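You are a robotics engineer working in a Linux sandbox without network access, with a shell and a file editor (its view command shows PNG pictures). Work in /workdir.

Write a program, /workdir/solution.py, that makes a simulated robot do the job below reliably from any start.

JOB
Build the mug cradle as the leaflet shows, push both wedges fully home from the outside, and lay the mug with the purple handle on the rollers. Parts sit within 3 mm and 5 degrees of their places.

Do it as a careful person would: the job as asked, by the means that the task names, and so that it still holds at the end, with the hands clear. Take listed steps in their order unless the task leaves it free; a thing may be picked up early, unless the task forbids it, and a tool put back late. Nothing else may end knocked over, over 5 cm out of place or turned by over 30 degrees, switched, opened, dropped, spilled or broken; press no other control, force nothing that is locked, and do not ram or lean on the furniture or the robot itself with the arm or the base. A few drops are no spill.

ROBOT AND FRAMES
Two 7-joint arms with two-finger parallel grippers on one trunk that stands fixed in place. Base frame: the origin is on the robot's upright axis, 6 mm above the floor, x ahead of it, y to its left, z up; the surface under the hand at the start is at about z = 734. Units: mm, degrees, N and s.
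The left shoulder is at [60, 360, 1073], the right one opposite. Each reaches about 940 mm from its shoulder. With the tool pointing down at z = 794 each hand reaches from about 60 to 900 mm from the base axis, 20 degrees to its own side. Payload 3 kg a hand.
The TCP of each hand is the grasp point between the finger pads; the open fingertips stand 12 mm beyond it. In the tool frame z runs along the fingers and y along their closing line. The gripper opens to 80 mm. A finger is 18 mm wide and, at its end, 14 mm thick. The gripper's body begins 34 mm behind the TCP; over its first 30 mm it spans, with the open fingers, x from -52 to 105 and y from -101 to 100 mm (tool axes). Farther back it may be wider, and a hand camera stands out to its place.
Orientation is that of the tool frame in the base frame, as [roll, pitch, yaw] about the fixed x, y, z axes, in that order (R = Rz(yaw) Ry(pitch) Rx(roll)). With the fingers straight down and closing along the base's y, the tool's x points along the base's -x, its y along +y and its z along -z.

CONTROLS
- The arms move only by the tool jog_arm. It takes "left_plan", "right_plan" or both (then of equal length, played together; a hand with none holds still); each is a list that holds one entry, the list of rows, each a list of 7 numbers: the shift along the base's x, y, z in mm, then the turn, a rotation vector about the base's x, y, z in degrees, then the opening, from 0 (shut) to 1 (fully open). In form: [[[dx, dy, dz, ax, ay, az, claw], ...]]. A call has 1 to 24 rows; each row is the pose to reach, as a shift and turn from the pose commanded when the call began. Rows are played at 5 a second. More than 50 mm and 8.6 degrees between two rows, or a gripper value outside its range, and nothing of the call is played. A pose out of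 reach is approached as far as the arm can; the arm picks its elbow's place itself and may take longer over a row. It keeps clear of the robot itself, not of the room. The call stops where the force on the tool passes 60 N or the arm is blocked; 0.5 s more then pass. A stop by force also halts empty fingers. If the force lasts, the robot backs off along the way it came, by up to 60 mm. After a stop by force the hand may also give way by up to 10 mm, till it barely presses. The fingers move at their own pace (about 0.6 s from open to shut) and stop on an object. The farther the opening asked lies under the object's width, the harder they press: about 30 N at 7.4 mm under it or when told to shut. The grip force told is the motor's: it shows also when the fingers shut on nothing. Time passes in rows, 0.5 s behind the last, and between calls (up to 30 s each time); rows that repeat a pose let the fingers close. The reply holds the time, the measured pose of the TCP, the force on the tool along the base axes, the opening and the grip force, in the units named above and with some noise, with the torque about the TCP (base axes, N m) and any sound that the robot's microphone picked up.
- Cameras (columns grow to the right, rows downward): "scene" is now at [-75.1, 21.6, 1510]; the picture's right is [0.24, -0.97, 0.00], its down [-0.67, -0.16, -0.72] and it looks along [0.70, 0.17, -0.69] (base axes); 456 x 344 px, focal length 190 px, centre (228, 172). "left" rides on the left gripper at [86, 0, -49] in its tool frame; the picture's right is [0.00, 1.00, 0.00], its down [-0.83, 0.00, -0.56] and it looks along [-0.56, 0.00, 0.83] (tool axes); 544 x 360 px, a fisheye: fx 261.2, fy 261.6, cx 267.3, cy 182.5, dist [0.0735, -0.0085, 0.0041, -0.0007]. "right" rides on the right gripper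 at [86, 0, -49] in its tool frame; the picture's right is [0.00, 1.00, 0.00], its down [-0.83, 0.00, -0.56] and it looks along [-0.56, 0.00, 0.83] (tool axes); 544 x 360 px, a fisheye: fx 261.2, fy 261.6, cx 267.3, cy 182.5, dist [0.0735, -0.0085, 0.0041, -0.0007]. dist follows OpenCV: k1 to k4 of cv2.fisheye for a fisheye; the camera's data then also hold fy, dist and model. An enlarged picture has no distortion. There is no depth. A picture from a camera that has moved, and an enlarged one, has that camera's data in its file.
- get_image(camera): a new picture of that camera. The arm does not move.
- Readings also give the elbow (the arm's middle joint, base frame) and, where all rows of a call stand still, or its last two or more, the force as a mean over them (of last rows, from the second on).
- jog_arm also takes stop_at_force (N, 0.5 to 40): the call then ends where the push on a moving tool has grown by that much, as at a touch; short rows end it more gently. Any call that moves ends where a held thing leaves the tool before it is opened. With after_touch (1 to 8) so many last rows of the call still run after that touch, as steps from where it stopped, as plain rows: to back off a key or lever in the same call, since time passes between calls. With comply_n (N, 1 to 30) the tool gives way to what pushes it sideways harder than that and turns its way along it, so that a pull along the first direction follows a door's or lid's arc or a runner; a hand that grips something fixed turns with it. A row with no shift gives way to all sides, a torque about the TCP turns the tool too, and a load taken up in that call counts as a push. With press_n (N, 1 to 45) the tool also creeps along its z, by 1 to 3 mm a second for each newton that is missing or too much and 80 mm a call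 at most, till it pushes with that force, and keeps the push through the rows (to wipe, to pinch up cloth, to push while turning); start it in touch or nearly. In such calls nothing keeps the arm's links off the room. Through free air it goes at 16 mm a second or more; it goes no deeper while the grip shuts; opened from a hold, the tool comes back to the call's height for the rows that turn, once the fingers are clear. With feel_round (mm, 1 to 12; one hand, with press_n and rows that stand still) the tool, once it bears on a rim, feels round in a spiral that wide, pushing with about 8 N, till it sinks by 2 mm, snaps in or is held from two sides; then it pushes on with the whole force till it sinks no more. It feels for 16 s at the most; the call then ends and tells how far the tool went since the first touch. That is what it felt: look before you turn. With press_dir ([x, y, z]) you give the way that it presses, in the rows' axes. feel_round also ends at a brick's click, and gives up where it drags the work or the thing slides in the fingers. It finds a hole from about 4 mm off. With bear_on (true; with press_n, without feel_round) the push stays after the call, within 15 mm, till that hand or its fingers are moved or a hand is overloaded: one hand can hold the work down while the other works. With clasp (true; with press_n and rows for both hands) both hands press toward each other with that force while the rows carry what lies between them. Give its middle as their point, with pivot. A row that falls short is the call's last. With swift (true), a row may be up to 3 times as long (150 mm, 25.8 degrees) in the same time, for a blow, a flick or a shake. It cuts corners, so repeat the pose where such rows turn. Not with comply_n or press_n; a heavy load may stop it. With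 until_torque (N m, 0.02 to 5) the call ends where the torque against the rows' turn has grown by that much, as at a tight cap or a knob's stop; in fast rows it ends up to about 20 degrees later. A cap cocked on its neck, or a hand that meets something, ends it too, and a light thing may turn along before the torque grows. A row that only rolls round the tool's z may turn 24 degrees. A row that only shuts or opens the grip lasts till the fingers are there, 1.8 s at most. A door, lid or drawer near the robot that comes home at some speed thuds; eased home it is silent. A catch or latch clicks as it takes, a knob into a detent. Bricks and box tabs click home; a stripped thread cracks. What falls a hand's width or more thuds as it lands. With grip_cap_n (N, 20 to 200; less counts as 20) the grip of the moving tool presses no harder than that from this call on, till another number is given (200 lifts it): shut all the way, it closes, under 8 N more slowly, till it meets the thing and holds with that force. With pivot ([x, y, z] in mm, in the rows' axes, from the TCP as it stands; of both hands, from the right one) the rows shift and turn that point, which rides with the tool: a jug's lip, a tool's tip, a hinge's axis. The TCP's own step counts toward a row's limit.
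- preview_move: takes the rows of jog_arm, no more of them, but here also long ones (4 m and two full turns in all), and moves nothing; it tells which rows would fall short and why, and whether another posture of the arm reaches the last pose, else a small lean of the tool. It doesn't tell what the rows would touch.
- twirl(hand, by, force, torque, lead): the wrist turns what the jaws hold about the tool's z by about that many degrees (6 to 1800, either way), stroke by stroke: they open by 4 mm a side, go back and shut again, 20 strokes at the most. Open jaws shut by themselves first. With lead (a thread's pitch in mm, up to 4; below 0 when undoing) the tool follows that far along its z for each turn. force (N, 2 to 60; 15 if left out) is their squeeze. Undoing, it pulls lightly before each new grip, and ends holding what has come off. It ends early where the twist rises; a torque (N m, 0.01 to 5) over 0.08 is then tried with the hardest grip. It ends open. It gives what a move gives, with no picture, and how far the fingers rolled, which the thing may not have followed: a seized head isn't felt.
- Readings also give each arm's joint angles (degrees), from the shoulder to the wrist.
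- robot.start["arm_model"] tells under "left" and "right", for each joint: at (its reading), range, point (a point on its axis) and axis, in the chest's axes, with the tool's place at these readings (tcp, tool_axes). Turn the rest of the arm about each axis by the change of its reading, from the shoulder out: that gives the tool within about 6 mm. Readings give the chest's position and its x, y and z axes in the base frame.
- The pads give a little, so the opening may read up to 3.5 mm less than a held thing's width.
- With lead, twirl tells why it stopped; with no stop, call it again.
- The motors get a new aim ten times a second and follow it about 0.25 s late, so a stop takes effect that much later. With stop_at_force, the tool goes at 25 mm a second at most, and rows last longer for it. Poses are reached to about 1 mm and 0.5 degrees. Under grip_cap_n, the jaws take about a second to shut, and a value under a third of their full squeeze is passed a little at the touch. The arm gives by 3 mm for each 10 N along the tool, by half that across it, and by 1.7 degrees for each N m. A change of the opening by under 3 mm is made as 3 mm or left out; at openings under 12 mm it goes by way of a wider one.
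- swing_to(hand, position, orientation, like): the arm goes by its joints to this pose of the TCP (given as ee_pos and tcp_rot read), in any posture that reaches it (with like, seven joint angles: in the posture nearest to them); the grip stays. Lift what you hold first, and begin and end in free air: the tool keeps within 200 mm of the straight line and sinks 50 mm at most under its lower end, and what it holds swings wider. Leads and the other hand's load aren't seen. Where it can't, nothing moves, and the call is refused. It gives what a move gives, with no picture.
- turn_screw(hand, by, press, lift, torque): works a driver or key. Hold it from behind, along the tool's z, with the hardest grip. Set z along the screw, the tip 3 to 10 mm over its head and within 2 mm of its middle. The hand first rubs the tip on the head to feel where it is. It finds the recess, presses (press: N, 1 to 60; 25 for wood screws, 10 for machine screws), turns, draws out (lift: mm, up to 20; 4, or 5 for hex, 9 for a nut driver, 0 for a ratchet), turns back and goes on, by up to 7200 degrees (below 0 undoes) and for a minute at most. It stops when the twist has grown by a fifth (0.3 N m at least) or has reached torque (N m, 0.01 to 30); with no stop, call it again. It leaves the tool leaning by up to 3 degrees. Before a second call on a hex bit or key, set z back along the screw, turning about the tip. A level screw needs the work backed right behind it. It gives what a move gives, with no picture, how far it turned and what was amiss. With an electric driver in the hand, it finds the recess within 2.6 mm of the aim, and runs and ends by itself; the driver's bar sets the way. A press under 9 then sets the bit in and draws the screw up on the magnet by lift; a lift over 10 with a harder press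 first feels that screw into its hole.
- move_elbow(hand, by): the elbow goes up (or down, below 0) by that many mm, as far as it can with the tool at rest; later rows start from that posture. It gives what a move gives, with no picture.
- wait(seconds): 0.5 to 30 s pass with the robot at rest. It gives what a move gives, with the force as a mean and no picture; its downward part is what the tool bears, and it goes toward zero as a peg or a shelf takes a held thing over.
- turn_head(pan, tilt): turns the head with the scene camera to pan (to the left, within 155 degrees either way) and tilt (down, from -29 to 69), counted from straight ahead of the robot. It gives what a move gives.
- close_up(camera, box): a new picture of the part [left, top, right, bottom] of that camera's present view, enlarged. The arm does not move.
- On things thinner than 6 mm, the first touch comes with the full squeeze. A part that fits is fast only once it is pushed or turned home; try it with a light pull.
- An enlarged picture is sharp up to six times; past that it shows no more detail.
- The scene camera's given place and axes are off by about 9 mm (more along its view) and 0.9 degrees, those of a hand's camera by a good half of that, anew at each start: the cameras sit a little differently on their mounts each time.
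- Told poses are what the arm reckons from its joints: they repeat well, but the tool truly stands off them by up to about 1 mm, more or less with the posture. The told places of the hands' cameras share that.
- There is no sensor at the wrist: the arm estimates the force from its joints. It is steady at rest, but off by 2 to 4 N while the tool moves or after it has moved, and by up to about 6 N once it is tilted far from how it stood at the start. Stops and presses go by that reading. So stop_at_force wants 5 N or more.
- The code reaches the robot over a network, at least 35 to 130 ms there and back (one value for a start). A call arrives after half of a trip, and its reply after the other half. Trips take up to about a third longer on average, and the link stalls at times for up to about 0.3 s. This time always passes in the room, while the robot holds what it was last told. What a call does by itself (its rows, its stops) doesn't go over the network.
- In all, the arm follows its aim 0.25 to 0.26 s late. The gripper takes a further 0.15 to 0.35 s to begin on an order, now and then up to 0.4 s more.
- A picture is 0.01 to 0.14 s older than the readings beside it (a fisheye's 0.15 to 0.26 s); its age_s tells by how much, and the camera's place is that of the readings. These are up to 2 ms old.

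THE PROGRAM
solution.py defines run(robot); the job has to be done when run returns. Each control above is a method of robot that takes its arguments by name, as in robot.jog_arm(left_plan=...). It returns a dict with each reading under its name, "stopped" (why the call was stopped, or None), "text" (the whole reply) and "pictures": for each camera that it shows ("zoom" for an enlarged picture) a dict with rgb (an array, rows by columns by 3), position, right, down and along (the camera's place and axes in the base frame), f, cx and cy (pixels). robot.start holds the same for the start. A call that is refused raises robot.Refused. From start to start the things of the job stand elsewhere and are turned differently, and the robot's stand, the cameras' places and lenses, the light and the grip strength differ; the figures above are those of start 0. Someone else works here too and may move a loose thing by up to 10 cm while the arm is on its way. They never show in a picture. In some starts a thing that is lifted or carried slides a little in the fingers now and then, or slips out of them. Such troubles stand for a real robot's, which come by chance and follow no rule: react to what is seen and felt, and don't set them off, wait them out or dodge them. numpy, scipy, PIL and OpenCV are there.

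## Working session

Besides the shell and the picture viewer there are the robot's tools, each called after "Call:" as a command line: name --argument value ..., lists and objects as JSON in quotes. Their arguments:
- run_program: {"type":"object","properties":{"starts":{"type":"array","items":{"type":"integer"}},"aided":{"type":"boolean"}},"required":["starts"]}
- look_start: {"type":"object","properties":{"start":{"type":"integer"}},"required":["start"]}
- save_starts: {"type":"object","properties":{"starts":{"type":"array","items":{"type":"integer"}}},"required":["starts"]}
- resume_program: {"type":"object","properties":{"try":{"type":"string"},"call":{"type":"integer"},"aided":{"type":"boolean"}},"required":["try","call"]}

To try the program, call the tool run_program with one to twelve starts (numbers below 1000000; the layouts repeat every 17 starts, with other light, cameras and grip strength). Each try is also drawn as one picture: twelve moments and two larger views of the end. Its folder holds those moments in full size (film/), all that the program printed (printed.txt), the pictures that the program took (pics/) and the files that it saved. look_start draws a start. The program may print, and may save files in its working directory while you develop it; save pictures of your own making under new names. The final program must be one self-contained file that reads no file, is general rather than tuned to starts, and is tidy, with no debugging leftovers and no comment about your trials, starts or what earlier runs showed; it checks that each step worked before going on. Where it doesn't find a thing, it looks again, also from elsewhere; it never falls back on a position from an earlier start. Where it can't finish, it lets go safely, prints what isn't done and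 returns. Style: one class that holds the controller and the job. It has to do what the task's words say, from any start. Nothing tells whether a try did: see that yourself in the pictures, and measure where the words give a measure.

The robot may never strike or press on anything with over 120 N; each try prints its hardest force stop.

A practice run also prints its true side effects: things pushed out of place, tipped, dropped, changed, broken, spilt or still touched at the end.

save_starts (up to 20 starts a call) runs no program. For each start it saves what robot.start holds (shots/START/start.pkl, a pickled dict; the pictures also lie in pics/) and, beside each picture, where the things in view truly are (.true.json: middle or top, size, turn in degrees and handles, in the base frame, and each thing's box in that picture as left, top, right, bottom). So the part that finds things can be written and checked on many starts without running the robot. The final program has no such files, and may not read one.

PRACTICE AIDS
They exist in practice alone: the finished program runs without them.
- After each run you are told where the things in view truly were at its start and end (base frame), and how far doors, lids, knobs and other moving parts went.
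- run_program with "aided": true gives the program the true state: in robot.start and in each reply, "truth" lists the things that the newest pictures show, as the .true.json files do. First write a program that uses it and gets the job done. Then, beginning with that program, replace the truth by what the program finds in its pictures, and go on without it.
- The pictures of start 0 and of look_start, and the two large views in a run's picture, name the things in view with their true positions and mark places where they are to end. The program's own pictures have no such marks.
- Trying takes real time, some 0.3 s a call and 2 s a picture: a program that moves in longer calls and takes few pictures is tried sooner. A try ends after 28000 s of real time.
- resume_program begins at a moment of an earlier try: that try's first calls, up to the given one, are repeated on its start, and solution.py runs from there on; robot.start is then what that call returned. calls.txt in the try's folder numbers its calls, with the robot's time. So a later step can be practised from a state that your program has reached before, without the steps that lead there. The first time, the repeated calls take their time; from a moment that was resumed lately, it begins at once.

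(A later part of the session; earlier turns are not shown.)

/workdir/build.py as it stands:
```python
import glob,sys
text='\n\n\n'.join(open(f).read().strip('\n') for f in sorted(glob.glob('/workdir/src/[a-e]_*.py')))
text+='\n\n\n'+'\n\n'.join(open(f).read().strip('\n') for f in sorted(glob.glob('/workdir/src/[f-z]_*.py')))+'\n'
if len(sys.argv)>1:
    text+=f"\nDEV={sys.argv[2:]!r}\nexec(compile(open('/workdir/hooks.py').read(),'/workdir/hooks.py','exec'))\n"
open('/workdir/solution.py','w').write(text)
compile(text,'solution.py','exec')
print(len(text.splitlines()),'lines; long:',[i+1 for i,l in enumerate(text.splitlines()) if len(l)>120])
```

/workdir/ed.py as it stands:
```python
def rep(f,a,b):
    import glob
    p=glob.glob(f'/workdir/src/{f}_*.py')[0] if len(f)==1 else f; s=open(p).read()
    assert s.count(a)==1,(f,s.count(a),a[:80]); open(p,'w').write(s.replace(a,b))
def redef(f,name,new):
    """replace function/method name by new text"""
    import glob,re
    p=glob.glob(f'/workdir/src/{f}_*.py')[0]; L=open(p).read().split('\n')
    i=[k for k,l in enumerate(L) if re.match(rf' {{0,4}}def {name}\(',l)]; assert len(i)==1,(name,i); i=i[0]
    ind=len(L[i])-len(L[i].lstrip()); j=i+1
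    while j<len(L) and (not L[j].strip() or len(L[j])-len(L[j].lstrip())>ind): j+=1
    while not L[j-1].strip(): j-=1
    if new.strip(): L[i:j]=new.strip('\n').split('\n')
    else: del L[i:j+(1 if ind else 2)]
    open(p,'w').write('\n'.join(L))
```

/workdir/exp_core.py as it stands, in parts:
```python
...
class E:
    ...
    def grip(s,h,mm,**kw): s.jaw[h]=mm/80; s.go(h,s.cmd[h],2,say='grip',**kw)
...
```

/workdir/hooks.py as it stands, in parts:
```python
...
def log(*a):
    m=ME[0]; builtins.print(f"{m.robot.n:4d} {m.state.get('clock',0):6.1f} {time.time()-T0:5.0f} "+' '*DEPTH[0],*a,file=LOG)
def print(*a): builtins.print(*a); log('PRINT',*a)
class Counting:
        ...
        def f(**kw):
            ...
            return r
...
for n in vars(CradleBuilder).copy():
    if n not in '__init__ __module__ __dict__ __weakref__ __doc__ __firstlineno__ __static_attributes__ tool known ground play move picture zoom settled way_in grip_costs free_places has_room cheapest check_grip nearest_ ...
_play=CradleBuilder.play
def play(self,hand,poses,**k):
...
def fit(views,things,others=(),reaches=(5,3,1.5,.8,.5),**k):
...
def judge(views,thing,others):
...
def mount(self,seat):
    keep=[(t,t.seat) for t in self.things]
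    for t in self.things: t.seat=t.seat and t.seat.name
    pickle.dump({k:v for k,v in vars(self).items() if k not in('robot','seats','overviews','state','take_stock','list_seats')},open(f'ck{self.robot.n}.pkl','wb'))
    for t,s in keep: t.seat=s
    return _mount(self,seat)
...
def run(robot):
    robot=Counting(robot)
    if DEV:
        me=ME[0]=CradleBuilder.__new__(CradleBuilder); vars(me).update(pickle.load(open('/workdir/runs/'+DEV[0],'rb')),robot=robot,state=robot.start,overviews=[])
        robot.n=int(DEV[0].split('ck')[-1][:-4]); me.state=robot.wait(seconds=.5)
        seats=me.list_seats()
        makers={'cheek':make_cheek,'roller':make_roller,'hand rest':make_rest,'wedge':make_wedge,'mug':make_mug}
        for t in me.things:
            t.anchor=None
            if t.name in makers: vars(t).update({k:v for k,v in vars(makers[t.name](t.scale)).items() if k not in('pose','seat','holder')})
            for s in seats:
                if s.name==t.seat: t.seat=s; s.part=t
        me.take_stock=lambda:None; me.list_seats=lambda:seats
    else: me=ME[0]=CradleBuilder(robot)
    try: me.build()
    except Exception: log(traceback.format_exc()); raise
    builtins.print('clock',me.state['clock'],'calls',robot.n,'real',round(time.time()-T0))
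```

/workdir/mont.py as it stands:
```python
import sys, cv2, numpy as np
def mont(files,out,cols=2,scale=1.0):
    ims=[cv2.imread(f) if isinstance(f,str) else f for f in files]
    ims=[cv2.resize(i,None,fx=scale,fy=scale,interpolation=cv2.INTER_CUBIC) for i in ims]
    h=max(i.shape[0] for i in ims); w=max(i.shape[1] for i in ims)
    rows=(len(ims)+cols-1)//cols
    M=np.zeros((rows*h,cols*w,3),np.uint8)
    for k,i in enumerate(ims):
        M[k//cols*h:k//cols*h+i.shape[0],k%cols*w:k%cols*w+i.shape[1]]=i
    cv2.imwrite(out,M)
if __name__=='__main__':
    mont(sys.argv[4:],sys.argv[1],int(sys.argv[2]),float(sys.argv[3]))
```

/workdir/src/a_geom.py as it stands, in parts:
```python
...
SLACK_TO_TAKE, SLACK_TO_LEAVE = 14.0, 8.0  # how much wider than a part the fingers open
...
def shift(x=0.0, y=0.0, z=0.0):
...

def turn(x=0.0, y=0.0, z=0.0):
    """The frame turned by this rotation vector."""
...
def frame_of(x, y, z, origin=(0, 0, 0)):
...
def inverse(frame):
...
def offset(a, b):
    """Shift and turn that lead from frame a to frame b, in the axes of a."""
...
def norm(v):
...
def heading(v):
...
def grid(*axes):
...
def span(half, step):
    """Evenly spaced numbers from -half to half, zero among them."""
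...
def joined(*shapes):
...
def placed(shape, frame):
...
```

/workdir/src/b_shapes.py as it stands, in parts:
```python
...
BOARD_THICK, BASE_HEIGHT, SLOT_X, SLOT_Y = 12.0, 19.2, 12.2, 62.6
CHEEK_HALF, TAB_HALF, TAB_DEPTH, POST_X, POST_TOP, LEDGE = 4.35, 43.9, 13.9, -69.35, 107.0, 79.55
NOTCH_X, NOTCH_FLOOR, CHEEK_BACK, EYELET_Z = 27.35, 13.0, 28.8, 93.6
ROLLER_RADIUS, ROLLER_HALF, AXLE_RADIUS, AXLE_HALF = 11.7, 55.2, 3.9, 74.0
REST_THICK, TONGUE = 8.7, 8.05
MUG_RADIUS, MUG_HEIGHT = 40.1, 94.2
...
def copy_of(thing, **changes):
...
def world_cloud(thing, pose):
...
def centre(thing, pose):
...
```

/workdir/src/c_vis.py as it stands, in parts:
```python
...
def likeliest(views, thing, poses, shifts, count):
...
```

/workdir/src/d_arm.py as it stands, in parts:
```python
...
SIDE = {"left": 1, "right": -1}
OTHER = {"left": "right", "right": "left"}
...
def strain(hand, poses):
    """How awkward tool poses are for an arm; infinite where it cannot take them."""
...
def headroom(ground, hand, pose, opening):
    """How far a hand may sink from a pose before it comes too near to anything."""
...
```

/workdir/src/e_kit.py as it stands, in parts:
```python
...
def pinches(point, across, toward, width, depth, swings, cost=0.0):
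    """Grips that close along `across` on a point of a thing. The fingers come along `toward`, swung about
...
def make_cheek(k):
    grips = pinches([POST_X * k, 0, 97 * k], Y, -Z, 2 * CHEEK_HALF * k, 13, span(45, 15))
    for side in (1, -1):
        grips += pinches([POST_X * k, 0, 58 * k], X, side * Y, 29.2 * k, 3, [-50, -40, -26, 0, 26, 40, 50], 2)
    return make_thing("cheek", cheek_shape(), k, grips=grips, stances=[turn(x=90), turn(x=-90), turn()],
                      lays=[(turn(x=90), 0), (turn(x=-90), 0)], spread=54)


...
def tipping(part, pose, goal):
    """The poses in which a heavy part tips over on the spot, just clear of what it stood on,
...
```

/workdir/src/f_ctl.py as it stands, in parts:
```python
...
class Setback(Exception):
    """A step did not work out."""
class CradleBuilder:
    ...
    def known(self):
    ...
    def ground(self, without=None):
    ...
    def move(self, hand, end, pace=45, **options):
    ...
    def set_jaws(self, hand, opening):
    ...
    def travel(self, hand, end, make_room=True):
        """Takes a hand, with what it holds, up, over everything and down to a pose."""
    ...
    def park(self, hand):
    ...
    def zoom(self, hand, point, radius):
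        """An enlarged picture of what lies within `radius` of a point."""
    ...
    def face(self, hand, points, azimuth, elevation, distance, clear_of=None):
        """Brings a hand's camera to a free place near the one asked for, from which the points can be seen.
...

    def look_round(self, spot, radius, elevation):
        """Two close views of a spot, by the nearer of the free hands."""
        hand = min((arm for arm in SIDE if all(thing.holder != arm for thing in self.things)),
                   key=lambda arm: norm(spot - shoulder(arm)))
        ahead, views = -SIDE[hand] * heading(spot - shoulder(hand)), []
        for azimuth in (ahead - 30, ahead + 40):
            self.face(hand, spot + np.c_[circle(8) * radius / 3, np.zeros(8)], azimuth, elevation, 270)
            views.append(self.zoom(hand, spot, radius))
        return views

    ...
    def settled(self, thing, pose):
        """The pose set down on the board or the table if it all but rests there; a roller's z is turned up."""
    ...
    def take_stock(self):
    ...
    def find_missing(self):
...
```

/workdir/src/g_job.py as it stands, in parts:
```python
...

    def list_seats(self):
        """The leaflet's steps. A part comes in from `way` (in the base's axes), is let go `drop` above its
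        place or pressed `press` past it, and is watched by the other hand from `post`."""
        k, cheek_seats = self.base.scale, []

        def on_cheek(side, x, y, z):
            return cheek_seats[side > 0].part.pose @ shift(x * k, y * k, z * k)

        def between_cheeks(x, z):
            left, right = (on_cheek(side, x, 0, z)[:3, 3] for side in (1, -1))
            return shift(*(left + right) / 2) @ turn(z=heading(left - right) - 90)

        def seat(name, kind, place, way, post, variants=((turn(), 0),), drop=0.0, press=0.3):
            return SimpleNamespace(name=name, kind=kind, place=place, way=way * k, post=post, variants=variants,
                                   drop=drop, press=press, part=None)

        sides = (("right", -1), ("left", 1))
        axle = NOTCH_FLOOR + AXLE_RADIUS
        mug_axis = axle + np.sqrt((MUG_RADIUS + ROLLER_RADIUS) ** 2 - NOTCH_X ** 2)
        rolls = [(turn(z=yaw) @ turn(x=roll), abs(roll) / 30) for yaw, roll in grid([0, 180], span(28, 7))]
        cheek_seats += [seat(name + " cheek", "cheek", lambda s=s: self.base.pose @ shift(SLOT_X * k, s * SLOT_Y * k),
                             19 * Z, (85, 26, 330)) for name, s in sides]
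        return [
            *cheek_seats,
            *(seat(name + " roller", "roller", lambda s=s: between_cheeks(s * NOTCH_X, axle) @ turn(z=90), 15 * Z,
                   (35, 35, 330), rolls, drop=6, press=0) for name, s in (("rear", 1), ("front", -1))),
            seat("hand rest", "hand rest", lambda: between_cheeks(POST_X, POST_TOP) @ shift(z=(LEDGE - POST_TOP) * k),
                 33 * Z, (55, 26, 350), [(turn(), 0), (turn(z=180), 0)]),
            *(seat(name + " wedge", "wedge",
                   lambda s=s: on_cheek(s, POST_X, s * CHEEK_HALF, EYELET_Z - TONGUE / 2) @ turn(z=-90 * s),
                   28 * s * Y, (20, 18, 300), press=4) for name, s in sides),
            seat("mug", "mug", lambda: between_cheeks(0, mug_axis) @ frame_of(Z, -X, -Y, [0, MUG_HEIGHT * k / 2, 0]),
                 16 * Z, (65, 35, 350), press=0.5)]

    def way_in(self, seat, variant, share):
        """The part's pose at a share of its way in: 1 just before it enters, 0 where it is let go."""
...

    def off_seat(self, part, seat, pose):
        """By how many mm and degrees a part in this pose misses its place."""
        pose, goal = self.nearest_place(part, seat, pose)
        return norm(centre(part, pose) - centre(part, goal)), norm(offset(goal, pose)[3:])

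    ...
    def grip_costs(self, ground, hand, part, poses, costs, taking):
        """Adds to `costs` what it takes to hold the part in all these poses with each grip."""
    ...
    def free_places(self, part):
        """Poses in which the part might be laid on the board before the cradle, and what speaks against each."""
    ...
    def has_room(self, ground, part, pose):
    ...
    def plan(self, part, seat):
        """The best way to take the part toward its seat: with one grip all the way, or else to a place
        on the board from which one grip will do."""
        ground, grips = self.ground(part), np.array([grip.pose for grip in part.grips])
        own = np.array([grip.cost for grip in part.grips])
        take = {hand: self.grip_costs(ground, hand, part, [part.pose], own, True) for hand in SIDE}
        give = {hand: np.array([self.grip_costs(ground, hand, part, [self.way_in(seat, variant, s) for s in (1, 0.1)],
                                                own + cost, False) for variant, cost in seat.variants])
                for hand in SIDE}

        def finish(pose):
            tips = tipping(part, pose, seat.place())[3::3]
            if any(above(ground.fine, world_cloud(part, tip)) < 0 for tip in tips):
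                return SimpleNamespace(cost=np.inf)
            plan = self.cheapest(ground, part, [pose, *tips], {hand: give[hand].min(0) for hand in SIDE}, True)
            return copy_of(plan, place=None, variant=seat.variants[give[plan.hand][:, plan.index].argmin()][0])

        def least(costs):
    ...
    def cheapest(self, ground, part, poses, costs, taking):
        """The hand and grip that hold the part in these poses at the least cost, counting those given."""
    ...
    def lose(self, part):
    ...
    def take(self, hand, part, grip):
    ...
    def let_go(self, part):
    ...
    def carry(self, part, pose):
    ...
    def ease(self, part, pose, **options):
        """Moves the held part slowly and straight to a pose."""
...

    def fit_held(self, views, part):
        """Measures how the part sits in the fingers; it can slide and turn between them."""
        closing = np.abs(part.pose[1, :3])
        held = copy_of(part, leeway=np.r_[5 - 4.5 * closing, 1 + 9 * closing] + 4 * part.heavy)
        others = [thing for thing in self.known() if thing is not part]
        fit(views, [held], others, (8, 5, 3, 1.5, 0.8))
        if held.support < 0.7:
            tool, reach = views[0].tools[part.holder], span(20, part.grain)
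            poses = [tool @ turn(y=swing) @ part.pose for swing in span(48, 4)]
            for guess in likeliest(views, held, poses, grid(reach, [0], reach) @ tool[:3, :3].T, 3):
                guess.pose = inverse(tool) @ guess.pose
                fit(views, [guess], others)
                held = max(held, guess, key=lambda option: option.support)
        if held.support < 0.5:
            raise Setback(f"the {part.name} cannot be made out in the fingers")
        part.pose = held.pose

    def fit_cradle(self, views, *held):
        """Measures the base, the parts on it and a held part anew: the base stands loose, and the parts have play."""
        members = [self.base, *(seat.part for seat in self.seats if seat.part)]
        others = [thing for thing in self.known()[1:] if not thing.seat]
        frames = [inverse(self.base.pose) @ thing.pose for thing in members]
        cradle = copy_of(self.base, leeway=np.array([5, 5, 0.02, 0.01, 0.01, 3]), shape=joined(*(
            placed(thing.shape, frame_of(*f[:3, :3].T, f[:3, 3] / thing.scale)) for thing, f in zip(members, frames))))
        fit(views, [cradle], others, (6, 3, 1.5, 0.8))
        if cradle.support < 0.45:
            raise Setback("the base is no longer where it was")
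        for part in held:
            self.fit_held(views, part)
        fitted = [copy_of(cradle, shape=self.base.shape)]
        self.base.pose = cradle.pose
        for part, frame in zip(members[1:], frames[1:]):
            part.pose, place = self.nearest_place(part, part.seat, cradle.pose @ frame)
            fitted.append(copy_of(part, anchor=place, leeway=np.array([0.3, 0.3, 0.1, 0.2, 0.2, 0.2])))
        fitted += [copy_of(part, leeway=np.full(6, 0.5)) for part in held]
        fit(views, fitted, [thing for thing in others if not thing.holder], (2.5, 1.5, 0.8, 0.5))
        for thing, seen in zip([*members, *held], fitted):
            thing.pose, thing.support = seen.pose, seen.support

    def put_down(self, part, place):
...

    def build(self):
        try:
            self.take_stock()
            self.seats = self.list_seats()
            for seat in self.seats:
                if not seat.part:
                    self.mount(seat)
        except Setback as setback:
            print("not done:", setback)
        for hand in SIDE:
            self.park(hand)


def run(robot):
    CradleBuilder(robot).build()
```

View /workdir/pics/m.png

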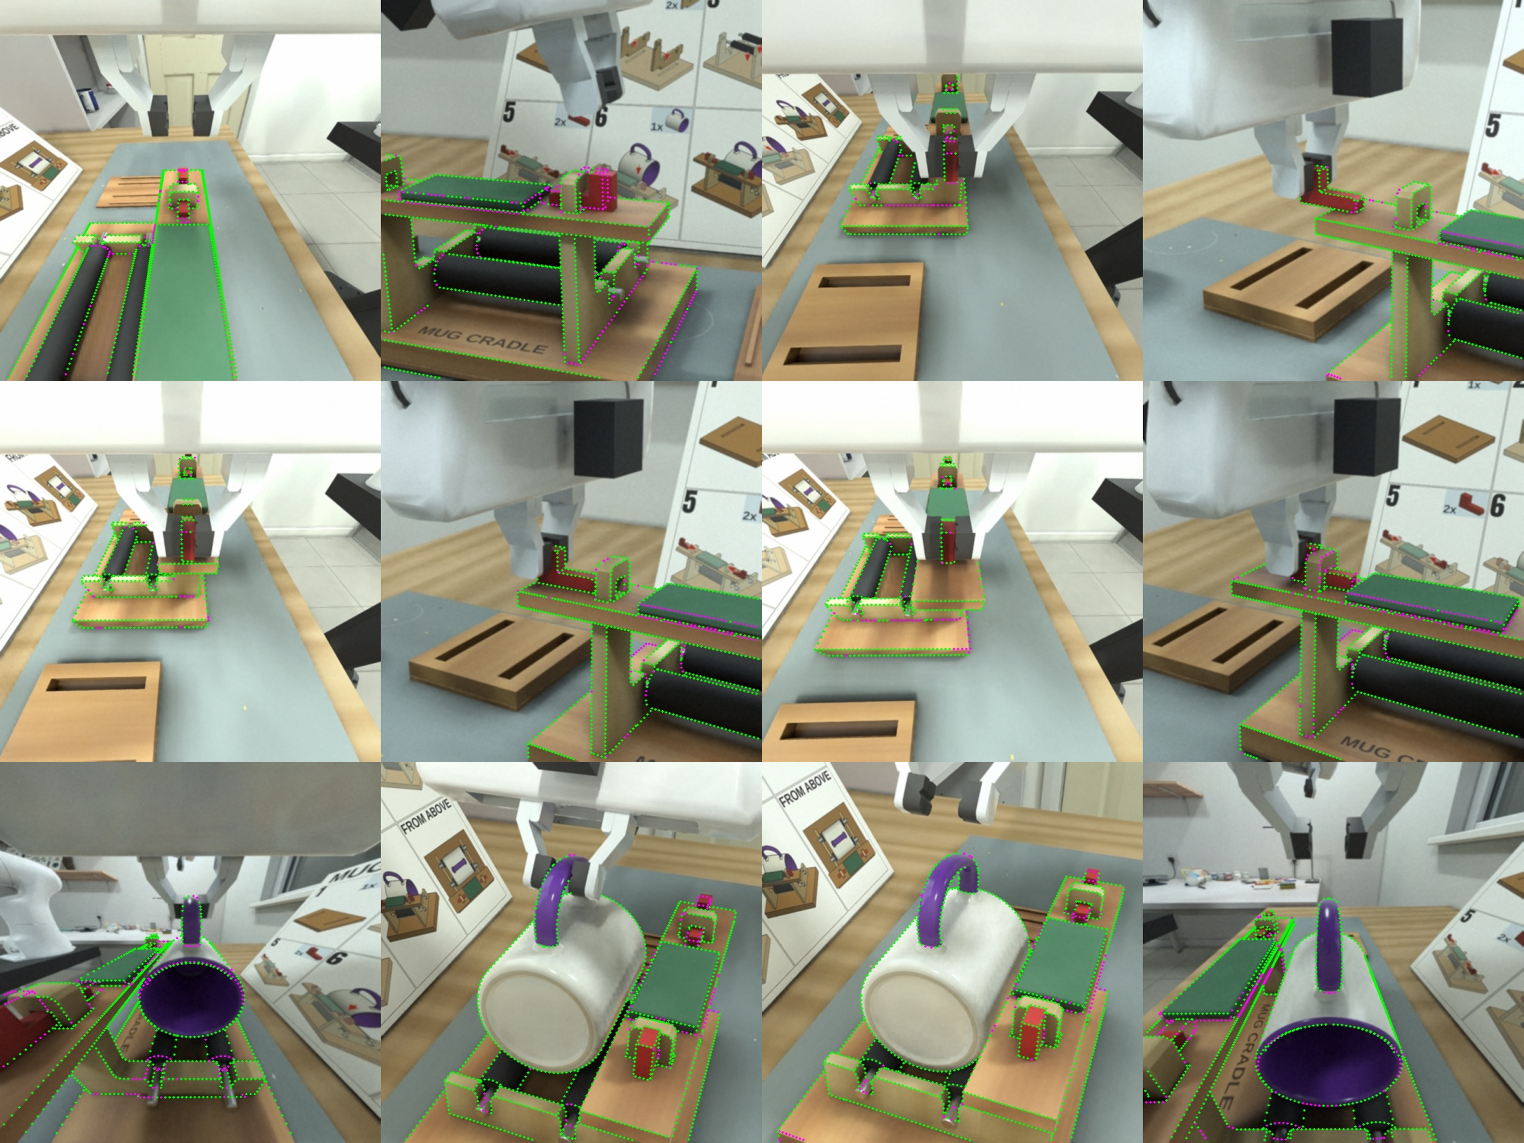

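```bash
cd /workdir; python3 - <<'EOF'
from ed import *
redef('g','list_seats','''
    def list_seats(self):
        """The leaflet's steps. A part comes in from `way` (in the base's axes), is lined up `entry` before
        its place and let go `short` of it, and is watched by the other hand from `post`."""
        k, cheek_seats = self.base.scale, []

        def on_cheek(side, x, y, z):
            return cheek_seats[side > 0].part.pose @ shift(x * k, y * k, z * k)

        def between_cheeks(x, z):
            left, right = (on_cheek(side, x, 0, z)[:3, 3] for side in (1, -1))
            return shift(*(left + right) / 2) @ turn(z=heading(left - right) - 90)

        def seat(name, kind, place, entry, post, variants=((turn(), 0),), short=-0.4, way=Z):
            return SimpleNamespace(name=name, kind=kind, place=place, way=way, entry=entry * k, short=short,
                                   post=post, variants=variants, part=None)

        sides = (("right", -1), ("left", 1))
        axle = NOTCH_FLOOR + AXLE_RADIUS
        mug_axis = axle + np.sqrt((MUG_RADIUS + ROLLER_RADIUS) ** 2 - NOTCH_X ** 2)
        rolls = [(turn(z=yaw) @ turn(x=roll), abs(roll) / 30) for yaw, roll in grid([0, 180], span(28, 7))]
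        cheek_seats += [seat(name + " cheek", "cheek", lambda s=s: self.base.pose @ shift(SLOT_X * k, s * SLOT_Y * k),
                             19, (85, 26, 330)) for name, s in sides]
        return [
            *cheek_seats,
            *(seat(name + " roller", "roller", lambda s=s: between_cheeks(s * NOTCH_X, axle) @ turn(z=90), 21,
                   (35, 35, 330), rolls, short=6) for name, s in (("rear", 1), ("front", -1))),
            seat("hand rest", "hand rest", lambda: between_cheeks(POST_X, POST_TOP) @ shift(z=(LEDGE - POST_TOP) * k),
                 33, (55, 26, 350), [(turn(), 0), (turn(z=180), 0)]),
            *(seat(name + " wedge", "wedge",
                   lambda s=s: on_cheek(s, POST_X, s * CHEEK_HALF, EYELET_Z - TONGUE / 2) @ turn(z=-90 * s),
                   28, (20, 18, 260), short=11, way=s * Y) for name, s in sides),
            seat("mug", "mug", lambda: between_cheeks(0, mug_axis) @ frame_of(Z, -X, -Y, [0, MUG_HEIGHT * k / 2, 0]),
                 16, (65, 35, 350))]
''')
redef('g','way_in','''
    def way_in(self, seat, variant, distance):
        """A part's pose at a distance before its place."""
        return shift(*self.base.pose[:3, :3] @ seat.way * distance) @ seat.place() @ variant
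''')
redef('g','nearest_place','''
    def nearest_place(self, part, seat, pose, short=0.0):
        pose = self.settled(part, pose)
        places = [self.way_in(seat, variant, short) for variant, _ in seat.variants]
        return pose, min(places, key=lambda place: norm(offset(place, pose)[3:]))
''')
redef('g','off_seat','''
    def off_seat(self, part, seat, pose, short=0.0):
        """By how many mm and degrees a part in this pose misses its place."""
        pose, goal = self.nearest_place(part, seat, pose, short)
        return norm(centre(part, pose) - centre(part, goal)), norm(offset(goal, pose)[3:])
''')
rep('g','''        give = {hand: np.array([self.grip_costs(ground, hand, part, [self.way_in(seat, variant, s) for s in (1, 0.1)],
                                                own + cost, False) for variant, cost in seat.variants])
                for hand in SIDE}
''','''        ways = [([self.way_in(seat, variant, distance) for distance in (seat.entry, seat.short + 2)], cost)
                for variant, cost in seat.variants]
        give = {hand: np.array([self.grip_costs(ground, hand, part, way, own + cost, False) for way, cost in ways])
                for hand in SIDE}
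''')
redef('g','fit_held','''
    def fit_held(self, views, part):
        """Measures how the part sits in the fingers; it can slide and turn between them."""
        closing, tool = np.abs(part.pose[1, :3]), views[0].tools[part.holder]
        others = [thing for thing in self.known() if thing is not part]

        def fitted(pose, reach):
            held = copy_of(part, pose=pose, leeway=np.r_[5 - 4.5 * closing, 1 + 9 * closing] + 4 * part.heavy)
            fit(views, [held], others, (reach, 0.6 * reach, 1.2, 0.6))
            judge(views, held, others)
            return held

        options = [fitted(part.pose, 2), fitted(part.pose, 6)]
        if max(option.support for option in options) < 0.8:
            reach, poses = span(20, part.grain), [tool @ turn(y=swing) @ part.pose for swing in span(48, 4)]
            options += [fitted(inverse(tool) @ guess.pose, 3)
                        for guess in likeliest(views, part, poses, grid(reach, [0], reach) @ tool[:3, :3].T, 3)]
        best = max(options, key=lambda option: option.score)
        if best.support < 0.5:
            raise Setback(f"the {part.name} cannot be made out in the fingers")
        part.pose = best.pose

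    def cradle(self):
        """The base with the parts that are on it, as one thing."""
        members = [self.base, *(seat.part for seat in self.seats if seat.part)]
        frames = [inverse(self.base.pose) @ thing.pose for thing in members]
        shapes = [placed(t.shape, frame_of(*f[:3, :3].T, f[:3, 3] / t.scale)) for t, f in zip(members, frames)]
        return copy_of(self.base, shape=joined(*shapes), members=members, frames=frames,
                       leeway=np.array([5, 5, 0.02, 0.01, 0.01, 3]))
''')
redef('g','fit_cradle','''
    def fit_cradle(self, views, *held):
        """Measures the base, the parts on it and a held part anew: the base stands loose, and the parts have play."""
        cradle, others = self.cradle(), [thing for thing in self.known()[1:] if not thing.seat]
        options = [copy_of(cradle), copy_of(cradle)]
        for option, reach in zip(options, (3, 10)):
            fit(views, [option], others, (reach, 0.5 * reach, 1.5, 0.8))
        cradle = max(options, key=lambda option: option.support)
        if cradle.support < 0.45:
            raise Setback("the cradle is no longer as it was")
        self.base.pose, fitted = cradle.pose, [copy_of(cradle, shape=self.base.shape)]
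        for part, frame in zip(cradle.members[1:], cradle.frames[1:]):
            part.pose, place = self.nearest_place(part, part.seat, cradle.pose @ frame)
            fitted.append(copy_of(part, anchor=place, leeway=np.array([0.3, 0.3, 0.2, 0.4, 0.4, 0.4])))
        for part in held:
            self.fit_held(views, part)
            fitted.append(copy_of(part, leeway=np.full(6, 0.5)))
        fit(views, fitted, [thing for thing in others if not thing.holder], (2, 1.2, 0.8, 0.5))
        for thing, seen in zip([*cradle.members, *held], fitted):
            thing.pose, thing.support = seen.pose, seen.support
''')
redef('g','insert','''
    def measure(self, part):
        """Looks at a part on or near the cradle from both hands; returns its pose."""
        def pose():
            return self.tool(part.holder) @ part.pose if part.holder else part.pose
        views = [self.zoom(hand, centre(part, pose()), part.radius + 38) for hand in SIDE]
        self.fit_cradle(views, *[part] * bool(part.holder))
        return pose()

    def enter(self, part, seat, variant):
        """Lines the held part up and leads it in; backs out again if it does not get there."""
        for _ in range(3):
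            self.ease(part, self.way_in(seat, variant, seat.entry))
            if norm(offset(self.measure(part), self.way_in(seat, variant, seat.entry))) < 2:
                break
        self.ease(part, self.way_in(seat, variant, seat.entry - 2.5))
        before = self.aim[part.holder]
        self.ease(part, self.way_in(seat, variant, seat.short), stop_at_force=7)
        try:
            miss, twist = self.off_seat(part, seat, self.measure(part), seat.short)
        except Setback:
            miss = twist = np.inf
        if miss > 2 or twist > 4:
            self.move(part.holder, shift(*self.base.pose[:3, :3] @ seat.way * 6) @ before, 8)
        return miss <= 2 and twist <= 4

    def push_home(self, wedge, seat):
        """Pushes a wedge in with one finger while the other one backs the tenon."""
        k, hand_costs = wedge.scale, dict.fromkeys(SIDE, 0.0)
        width = (WEDGE_HEAD + 2 * CHEEK_HALF) * k
        grips = pinches([width / 2 - WEDGE_HEAD * k, 0, 14 * k], X, -Z, width, 4, span(30, 10))
        plan = self.cheapest(self.ground(wedge), copy_of(wedge, grips=grips), [seat.place()], hand_costs, True)
        target = seat.place() @ plan.grip.pose
        self.jaws[plan.hand] = width + 40
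        self.travel(plan.hand, shift(z=25) @ target)
        if self.move(plan.hand, target, stop_at_force=6):
            self.set_jaws(plan.hand, 0)
            wedge.pose = self.way_in(seat, turn(), max(self.state[plan.hand + "_opening"] - width, 0))
            self.set_jaws(plan.hand, width + 40)
        self.move(plan.hand, shift(z=45) @ target, 15)

    def insert(self, part, seat, variant):
        hand = part.holder
        tips = tipping(part, self.tool(hand) @ part.pose, seat.place())
        if tips:
            self.play(hand, [pose @ inverse(part.pose) for pose in tips])
        self.carry(part, self.way_in(seat, variant, seat.entry + 16))
        tools = [self.way_in(seat, variant, distance) @ inverse(part.pose)
                 for distance in (seat.entry, seat.short, seat.entry + 16)]
        self.face(OTHER[hand], world_cloud(part, self.way_in(seat, variant, seat.entry))[::4], *seat.post,
                  clear_of=[*tools, shift(z=45) @ tools[1]])
        for _ in range(4):
            self.measure(part)
            if self.enter(part, seat, variant):
                break
        else:
            raise Setback("it does not go in")
        self.let_go(part)
        if seat.kind == "wedge":
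            self.push_home(part, seat)
        else:
            part.pose = shift(z=-seat.short) @ part.pose
        part.seat, seat.part = seat, part
        miss, twist = self.off_seat(part, seat, self.measure(part))
        print(f"{seat.name}: {miss:.1f} mm and {twist:.1f} degrees from its place", round(part.support, 2))
''')
rep('b','REST_THICK, TONGUE = 8.7, 8.05','REST_THICK, TONGUE, WEDGE_HEAD = 8.7, 8.05, 13.5')
EOF
sed -i 's/check_grip nearest_place/check_grip cradle nearest_place/' hooks.py; ls runs/017_start0 | tr '\n' ' '; grep -n "mount" runs/017_start0/log.txt | grep -v -- '->'; head -3 runs/017_start0/calls.txt; tail -1 runs/017_start0/calls.txt
```

```text
calls.txt ck122.pkl ck146.pkl ck168.pkl ck217.pkl ck251.pkl ck55.pkl ck77.pkl ck98.pkl film film.png log.txt ov pics printed.txt solution.py 4:  55   86.8     1   mount right cheek
67:  77  111.1    48   mount left cheek
128:  98  130.2    81   mount rear roller
201: 122  160.8   117   mount front roller
273: 146  187.2   150   mount hand rest
347: 168  208.5   180   mount right wedge
539: 217  256.8   277   mount left wedge
675: 251  294.5   335   mount mug
1 1.2 s jog_arm
2 1.2 s get_image
3 3.1 s jog_arm
296 369.5 s jog_arm
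```

```bash
cd /workdir; python3 build.py dev 017_start0/ck168.pkl; cat > lg.sh <<'EOF'
#!/bin/bash
# lg.sh run from to [extra filter]
sed -n "/$2/,/$3/p" /workdir/runs/$1/log.txt | grep -v -E "^.{18} *(-> (travel|ease|measure|look_round|off_seat)|fit_cradle \[|fit_held \[|set_jaws|off_seat|measure|travel|judge|look_round)|fit fit_cradle (${4:-xxx})" | sed -E 's/^ *([0-9]+) +[0-9.]+ +[0-9]+ +/\1 /; s/  +/ /g; s/fit fit_/fit_/' | cut -c1-${W:-150}
EOF
chmod +x lg.sh
```

```text
1366 lines; long: [850, 856, 1121, 1259]
```

Call:
resume_program --try "017_start0" --call 168 --aided true

```text
start 0: the program ran to its end; ended at 382 s after 105 calls; force stops 0; side effects: none; picture: runs/018_start0/film.png
truly, at the start (base frame, mm): cradle cheek middle [757.0, 303.0, 810.0], turned -86.0 degrees; rubber roller middle [788.0, -86.0, 762.0], turned 4.0 degrees; locking wedge middle [627.0, 324.0, 756.0], turned -119.0 degrees; cradle cheek middle [761.0, 245.0, 810.0], turned -86.0 degrees; rubber roller middle [792.0, -138.0, 762.0], turned 4.0 degrees; locking wedge middle [598.0, 203.0, 756.0], turned -76.0 degrees; hand rest middle [621.0, 66.0, 753.0], turned -84.0 degrees; blank mug with a purple handle middle [668.0, 436.0, 793.0], turned 4.0 degrees; slotted block middle [773.0, 275.0, 754.0], turned -86.0 degrees; roller rest middle [790.0, -112.0, 750.0], turned -86.0 degrees; cradle base middle [756.0, 75.0, 756.0], turned -86.0 degrees; cradle parts board middle [720.0, 72.0, 740.0], turned -86.0 degrees
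truly, at the end (base frame, mm): cradle cheek middle [750.0, 137.0, 812.0], turned -86.0 degrees; rubber roller middle [796.0, 76.0, 783.0], turned 94.0 degrees; locking wedge middle [695.0, 133.0, 865.0], turned 94.0 degrees; cradle cheek middle [758.0, 12.0, 812.0], turned -86.0 degrees; rubber roller middle [741.0, 74.0, 783.0], turned 94.0 degrees; locking wedge middle [703.0, 9.0, 865.0], turned -86.0 degrees; hand rest middle [699.0, 72.0, 853.0], turned -86.0 degrees; blank mug with a purple handle middle [769.0, 75.0, 847.0], turned -6.0 degrees
right wedge: 0.6 mm and 0.3 degrees from its place 0.96
left wedge: 0.7 mm and 0.4 degrees from its place 1.0
mug: 0.8 mm and 0.2 degrees from its place 0.96
clock 381.7 calls 273 real 382
```

```bash
cd /workdir; ./lg.sh 018_start0 "mount right wedge" "mount mug" "roller|hand rest|base" | grep -v -E "fit_cradle cheek <\[76.* 13[0-9]" | head -52; cd runs/018_start0/ov; ls | tr '\n' ' ';python3 /workdir/mont.py /workdir/pics/m.png 2 0.7 $(ls *fit_cradle* | head -8| awk 'NR==2||NR==3||NR==4||NR==8')
```

```text
169 mount right wedge
169 find_missing
169 plan wedge right wedge
169 -> plan plan(left,3,cost 0.9,place None) cpu 0.0
169 plan wedge right wedge
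169 -> plan plan(left,7,cost 0.4,place None) cpu 0.0
169 take left wedge ns
170 play left 6 [-0.34, 0.14, -0.2] [-0.15, 0.26, 0.1] F [0.2, -0.9, 0.5] open 22.1
171 play left 3 [0.16, 0.14, -0.7] [-0.11, 0.08, 0.05] F [0.5, 0.5, -0.9] open 22.1
171 recheck left wedge
172 fit recheck wedge <[599.8 200.7 747.3] x104 z[0.01, -0.03, 1.0]> sup 1.00/124 |err [0.7 2.2 1.6] yaw -76.0 tilt 0 d [ 1.8 -0.4 1.6 0. -1.5 -0.1] 
173 play left 2 [0.25, 0.2, 0.2] [0.0, -0.0, 0.2] F [0.2, 0.0, -0.4] open 22.1
174 play left 2 [0.23, 0.11, -0.12] [-0.09, -0.03, -0.3] F [0.2, 0.0, 0.6] open 22.1
175 play left 3 [0.06, 0.08, -0.08] [-0.07, -0.02, -0.21] F [0.1, -0.1, 0.6] open 7.6
175 insert wedge right wedge <[0. 0. 0.] x0 z[0.0, 0.0, 1.0]>
175 carry wedge <[706.9 -38.7 854.6] x94 z[-0.0, 0.0, 1.0]>
175 park right
176 play right 16 [-0.2, -0.3, -0.84] [0.19, -0.12, -0.1] F [-0.2, 1.3, 2.2] open 48.2
177 play left 6 [-0.16, -0.15, 0.03] [-0.05, -0.01, -0.15] F [-0.5, -0.4, 1.5] open 7.6
178 play left 9 [-0.76, -0.1, 0.03] [-0.08, -0.09, -0.0] F [-0.3, -1.7, -0.2] open 7.6
179 play left 3 [-0.06, 0.6, -0.09] [0.03, -0.18, 0.02] F [0.1, 0.6, 0.5] open 7.6
179 face right arr(92, 3) 20 18 260
180 play right 10 [-0.03, -0.3, 0.13] [0.18, -0.04, 0.03] F [0.0, -2.7, -0.2] open 79.9
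182 fit_cradle cheek <[772.6 14.2 764.9] x4 z[0.0, 0.0, 1.0]> sup 0.97/248 |err [-0. 1.4 -0.5] yaw -86.0 tilt 0 d [-0.3 0.2 0. 0.1 0.1 -0.1] 
182 fit_cradle wedge <[706.8 -37.7 855. ] x94 z[-0.01, 0.04, 1.0]> sup 0.95/87 |err [-0.7 0.6 -0.1] yaw -86.0 tilt 2 d [ 0.6 0.2 -0.5 -0. -0. -0. ] 
182 enter wedge right wedge <[0. 0. 0.] x0 z[0.0, 0.0, 1.0]>
182 ease wedge <[705.5 -22.3 854.7] x94 z[0.0, 0.0, 1.0]>
183 play left 3 [0.46, -0.14, 0.09] [0.16, 0.08, 0.13] F [0.4, -0.4, 1.5] open 7.6
185 fit_cradle cheek <[771.9 14.2 764.9] x4 z[0.0, 0.0, 1.0]> sup 0.96/243 |err [-0.7 1.4 -0.5] yaw -86.0 tilt 0 d [-0.7 0. -0. -0. 0. 0. ] 
185 fit_cradle wedge <[705.6 -22.2 854.9] x94 z[0.0, 0.0, 1.0]> sup 1.00/80 |err [-0.7 0.8 0. ] yaw -86.0 tilt 0 d [ 0.7 0.5 -0.4 -0.1 0.1 -0. ] 
185 ease wedge <[704.6 -19.9 854.7] x94 z[0.0, 0.0, 1.0]>
186 play left 2 [0.14, 0.28, -0.1] [0.05, 0.01, 0.04] F [1.2, 0.2, 1.0] open 7.6
186 ease wedge <[703.7 -5.4 854.7] x94 z[0.0, 0.0, 1.0]>
187 play left 3 [0.01, -0.52, 0.22] [0.05, 0.01, 0.04] F [0.5, -1.2, -0.5] open 7.6
189 fit_cradle cheek <[771.6 14. 764.9] x4 z[0.0, 0.01, 1.0]> sup 0.95/221 |err [-1.1 0.3 -0.5] yaw -86.0 tilt 0 d [-0.7 0.2 0. -0.2 -0. 0.2] 
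189 fit_cradle wedge <[703.2 -6. 854.8] x94 z[0.0, 0.0, 1.0]> sup 0.97/65 |err [-1. 0.9 -0.1] yaw -86.0 tilt 0 d [ 0.6 0.7 -0.3 -0.1 -0.2 0.1] 
189 -> enter True cpu 1.7
189 let_go wedge
190 play left 3 [0.01, -0.36, 0.05] [0.04, 0.01, 0.03] F [0.4, -1.1, -0.6] open 15.5
191 play left 5 [0.0, 0.15, 0.04] [0.03, 0.01, 0.02] F [-0.8, -0.2, 0.2] open 15.5
191 push_home wedge right wedge
191 park left
192 play left 15 [-0.5, 0.5, 0.26] [-0.17, 0.1, 0.2] F [-0.2, -1.7, 1.2] open 15.5
193 play right 9 [-0.01, 0.06, -0.22] [0.05, -0.0, 0.09] F [0.4, 1.7, 0.9] open 62.0
194 play right 2 [-0.01, 0.36, -0.02] [-0.05, -0.01, 0.09] F [-0.2, 2.0, 3.9] open 62.0
195 play right 3 [-0.01, 0.05, -0.01] [-0.03, -0.0, -0.04] F [-0.3, 0.4, 3.7] open 21.4
196 play right 3 [-0.01, 0.04, 0.09] [-0.02, -0.0, -0.03] F [-0.4, 1.8, 3.4] open 62.7
197 play right 4 [0.09, -0.34, 0.18] [-0.04, -0.11, -0.01] F [0.7, 0.8, 0.4] open 62.7
199 fit_cradle cheek <[771.9 13.4 765. ] x4 z[0.0, 0.0, 1.0]> sup 0.86/207 |err [-0.7 0.7 -0.4] yaw -86.0 tilt 0 d [-0.6 0.2 0.1 0.1 0.1 -0.2] 
199 fit_cradle wedge <[703. 4.9 854.2] x94 z[-0.0, 0.0, 1.0]> sup 0.96/110 |err [-0.3 -0.1 -0.7] yaw -86.0 tilt 0 d [ 0.1 0.6 -0.5 -0.3 -0.1 -0.1] 
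199 PRINT right wedge: 0.6 mm and 0.3 degrees from its place 0.96
199 -> insert None cpu 3.5
0172_recheck_wedge.jpg 0182_fit_cradle_base.jpg 0185_fit_cradle_base.jpg 0189_fit_cradle_base.jpg 0199_fit_cradle_base.jpg 0201_recheck_wedge.jpg 0211_fit_cradle_base.jpg 0214_fit_cradle_base.jpg 0218_fit_cradle_base.jpg 0228_fit_cradle_base.jpg 0231_recheck_mug.jpg 0246_examine_mug.jpg 0250_recheck_mug.jpg 0260_fit_cradle_base.jpg 0263_fit_cradle_base.jpg 0267_fit_cradle_base.jpg 0271_fit_cradle_base.jpg 
```

View /workdir/pics/m.png

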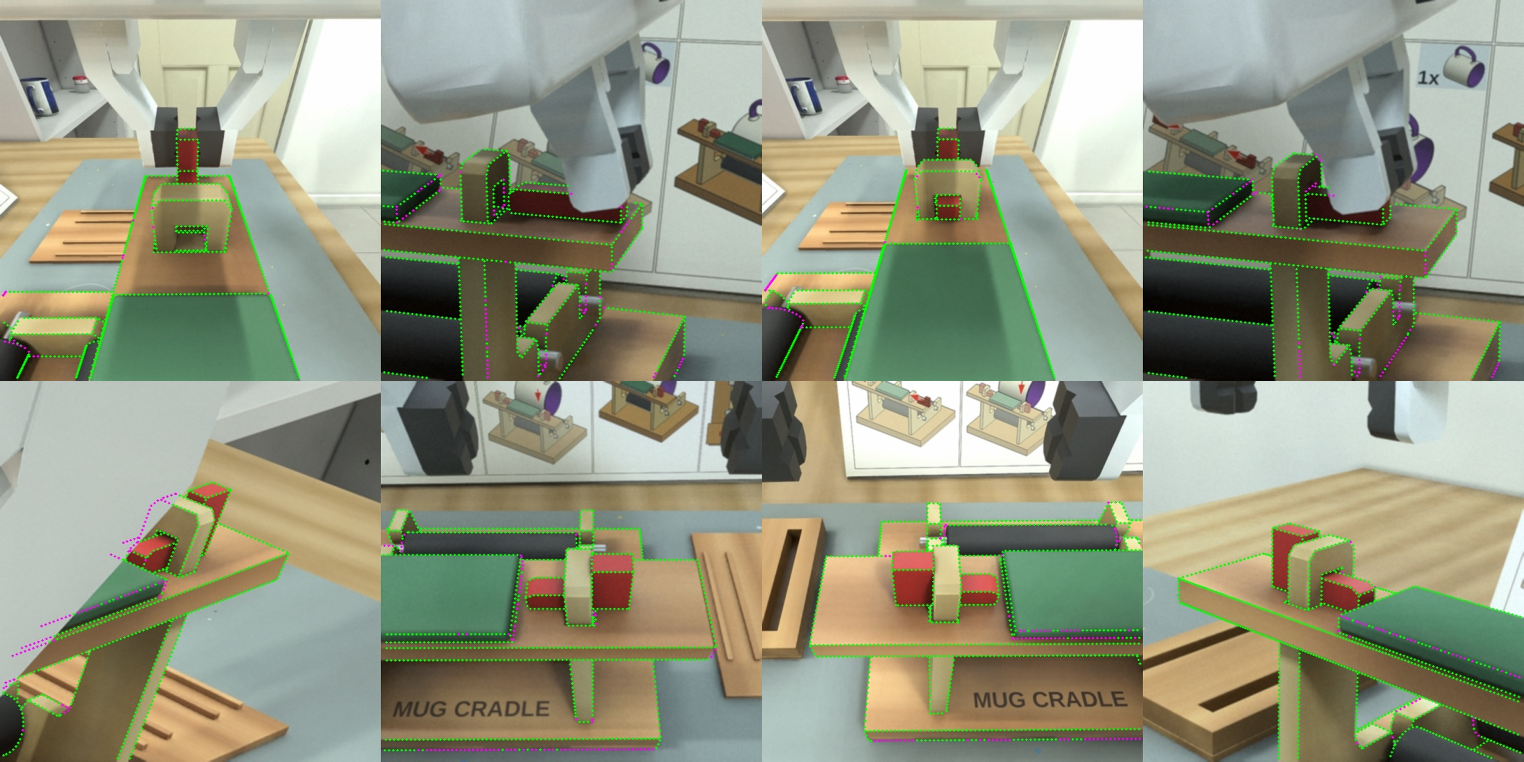

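```bash
cd /workdir; python3 - <<'EOF'
from ed import *
rep('g','''            return cheek_seats[side > 0].part.pose @ shift(x * k, y * k, z * k)
''','''            slot = cheek_seats[side > 0]
            return (slot.part.pose if slot.part else slot.place()) @ shift(x * k, y * k, z * k)
''')
rep('g','''        self.let_go(part)
        if seat.kind == "wedge":
            self.push_home(part, seat)
        else:
            part.pose = shift(z=-seat.short) @ part.pose
        part.seat, seat.part = seat, part
        miss, twist = self.off_seat(part, seat, self.measure(part))
        print(f"{seat.name}: {miss:.1f} mm and {twist:.1f} degrees from its place", round(part.support, 2))
''','''        self.let_go(part)
        part.pose = shift(z=-seat.short * seat.way[2]) @ part.pose
        self.finish(part, seat)

    def finish(self, part, seat):
        if seat.kind == "wedge":
            self.push_home(part, seat)
        part.seat, seat.part = seat, part
        self.measure(part)
        if not self.holds(seat):
            raise Setback("it does not sit in its place")

    def holds(self, seat):
        """Whether a part, just measured, sits in its place. If not, its step counts as not done."""
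        part = seat.part
        miss, twist = self.off_seat(part, seat, part.pose)
        if part.support < 0.5 or miss > 2.5 or twist > 4:
            part.seat = seat.part = None
            if part.support < 0.75:
                self.lose(part)
        return seat.part is not None

    def survey(self):
        """Looks the cradle over, wherever it stands now; tells whether all its parts sit in their places."""
        for radius, elevation in ((165, 45), (260, 60), (165, 35), (260, 45), (165, 55)):
            views = self.look_round(self.base.pose[:3, 3] + 35 * Z, radius, elevation, 340)
            cradle, reach = self.cradle(), span(radius - 150, 4)
            found = likeliest(views, cradle, [cradle.pose @ turn(z=yaw) for yaw in span(45, 3)],
                              grid(reach, reach, [0]), 3)
            for guess in [cradle, *found]:
                fit(views, [guess])
            best = max([cradle, *found], key=lambda guess: guess.support)
            if best.support > 0.55:
                for thing, frame in zip(cradle.members, cradle.frames):
                    thing.pose = best.pose @ frame
                self.fit_cradle(views)
                return all([self.holds(seat) for seat in self.seats if seat.part])
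        raise Setback("the cradle cannot be made out")

    def set_aside(self, part):
        """Lays a held part on the nearest free place that its grip allows."""
        hand, ground, pose = part.holder, self.ground(), self.tool(part.holder) @ part.pose
        places, costs = self.free_places(copy_of(part, lays=[*part.lays, (pose, 10)]))
        tools = places @ inverse(part.pose)
        costs += strain(hand, tools) + norm(places[:, :3, 3] - pose[:3, 3]) / 200
        for i in np.argsort(costs)[:np.isfinite(costs).sum()]:
            if (self.has_room(ground, part, places[i])
                    and headroom(ground, hand, tools[i], part.grip.width + SLACK_TO_LEAVE) > -3):
                return self.put_down(part, places[i])
        raise Setback(f"there is no room to lay the {part.name} down")
''')
redef('g','mount','''
    def advance(self, seat):
        """Takes the next step toward filling a seat."""
        self.find_missing()
        loose = [part for part in self.known() if part.name == seat.kind and not part.seat]
        for part in loose:
            miss, twist = self.off_seat(part, seat, part.pose)
            if (miss < 20 and twist < 15) if seat.kind == "wedge" else (miss < 2.5 and twist < 4):
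                self.face("left", part.pose[None, :3, 3], *seat.post)
                return self.finish(part, seat)
        plans = [plan for part in loose if np.isfinite((plan := self.plan(part, seat)).cost)]
        if not plans:
            raise Setback("there is no way to take it")
        plan = min(plans, key=lambda p: p.cost + norm(p.part.pose[:3, 3] - seat.place()[:3, 3]) / 200)
        self.take(plan.hand, plan.part, plan.grip)
        if plan.place is None:
            self.insert(plan.part, seat, plan.variant)
        else:
            self.put_down(plan.part, plan.place)

    def recover(self):
        self.survey()
        for part in self.things:
            if part.holder:
                self.set_aside(part)

    def mount(self, seat):
        """Works on a seat until it is filled, or until an earlier one has come undone."""
        in_order = True
        for _ in range(10):
            try:
                if not in_order:
                    self.recover()
                    in_order = True
                if seat is not self.open_seats()[0]:
                    return
                self.advance(seat)
                if seat.part:
                    return
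            except Setback as setback:
                print(f"{seat.name}: {setback}")
                in_order = False
        raise Setback(f"the {seat.name} could not be put in place")

    def open_seats(self):
        return [seat for seat in self.seats if not seat.part]
''')
rep('g','if seat is not self.open_seats()[0]:','if seat.part or seat is not self.open_seats()[0]:')
redef('g','build','''
    def build(self):
        try:
            self.take_stock()
            self.seats = self.list_seats()
            for _ in range(2 * len(self.seats)):
                if not self.open_seats() and self.survey():
                    break
                self.mount(self.open_seats()[0])
        except Setback as setback:
            print(setback)
        for hand in SIDE:
            self.park(hand)
        undone = [seat.name for seat in self.open_seats()] if self.seats else ["all steps"]
        print("Not done: " + ", ".join(undone) if undone else "The cradle is built and the mug lies on it.")
''')
rep('f','def look_round(self, spot, radius, elevation):','def look_round(self, spot, radius, elevation, distance=270):')
rep('f','azimuth, elevation, 270)','azimuth, elevation, distance)')
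rep('e','lays=[(turn(x=90), 0), (turn(x=-90), 0)]','lays=[(turn(), 0), (turn(x=90), 1), (turn(x=-90), 1)]')
rep('hooks.py','check_grip cradle','check_grip cradle open_seats')
rep('hooks.py',"    builtins.print('clock'","""    T=robot.get_image(camera='scene').get('truth'); log('TRUTH',T)
    builtins.print('clock'""")
EOF
python3 build.py dev
```

```text
1439 lines; long: [850, 856, 1122, 1260]
```

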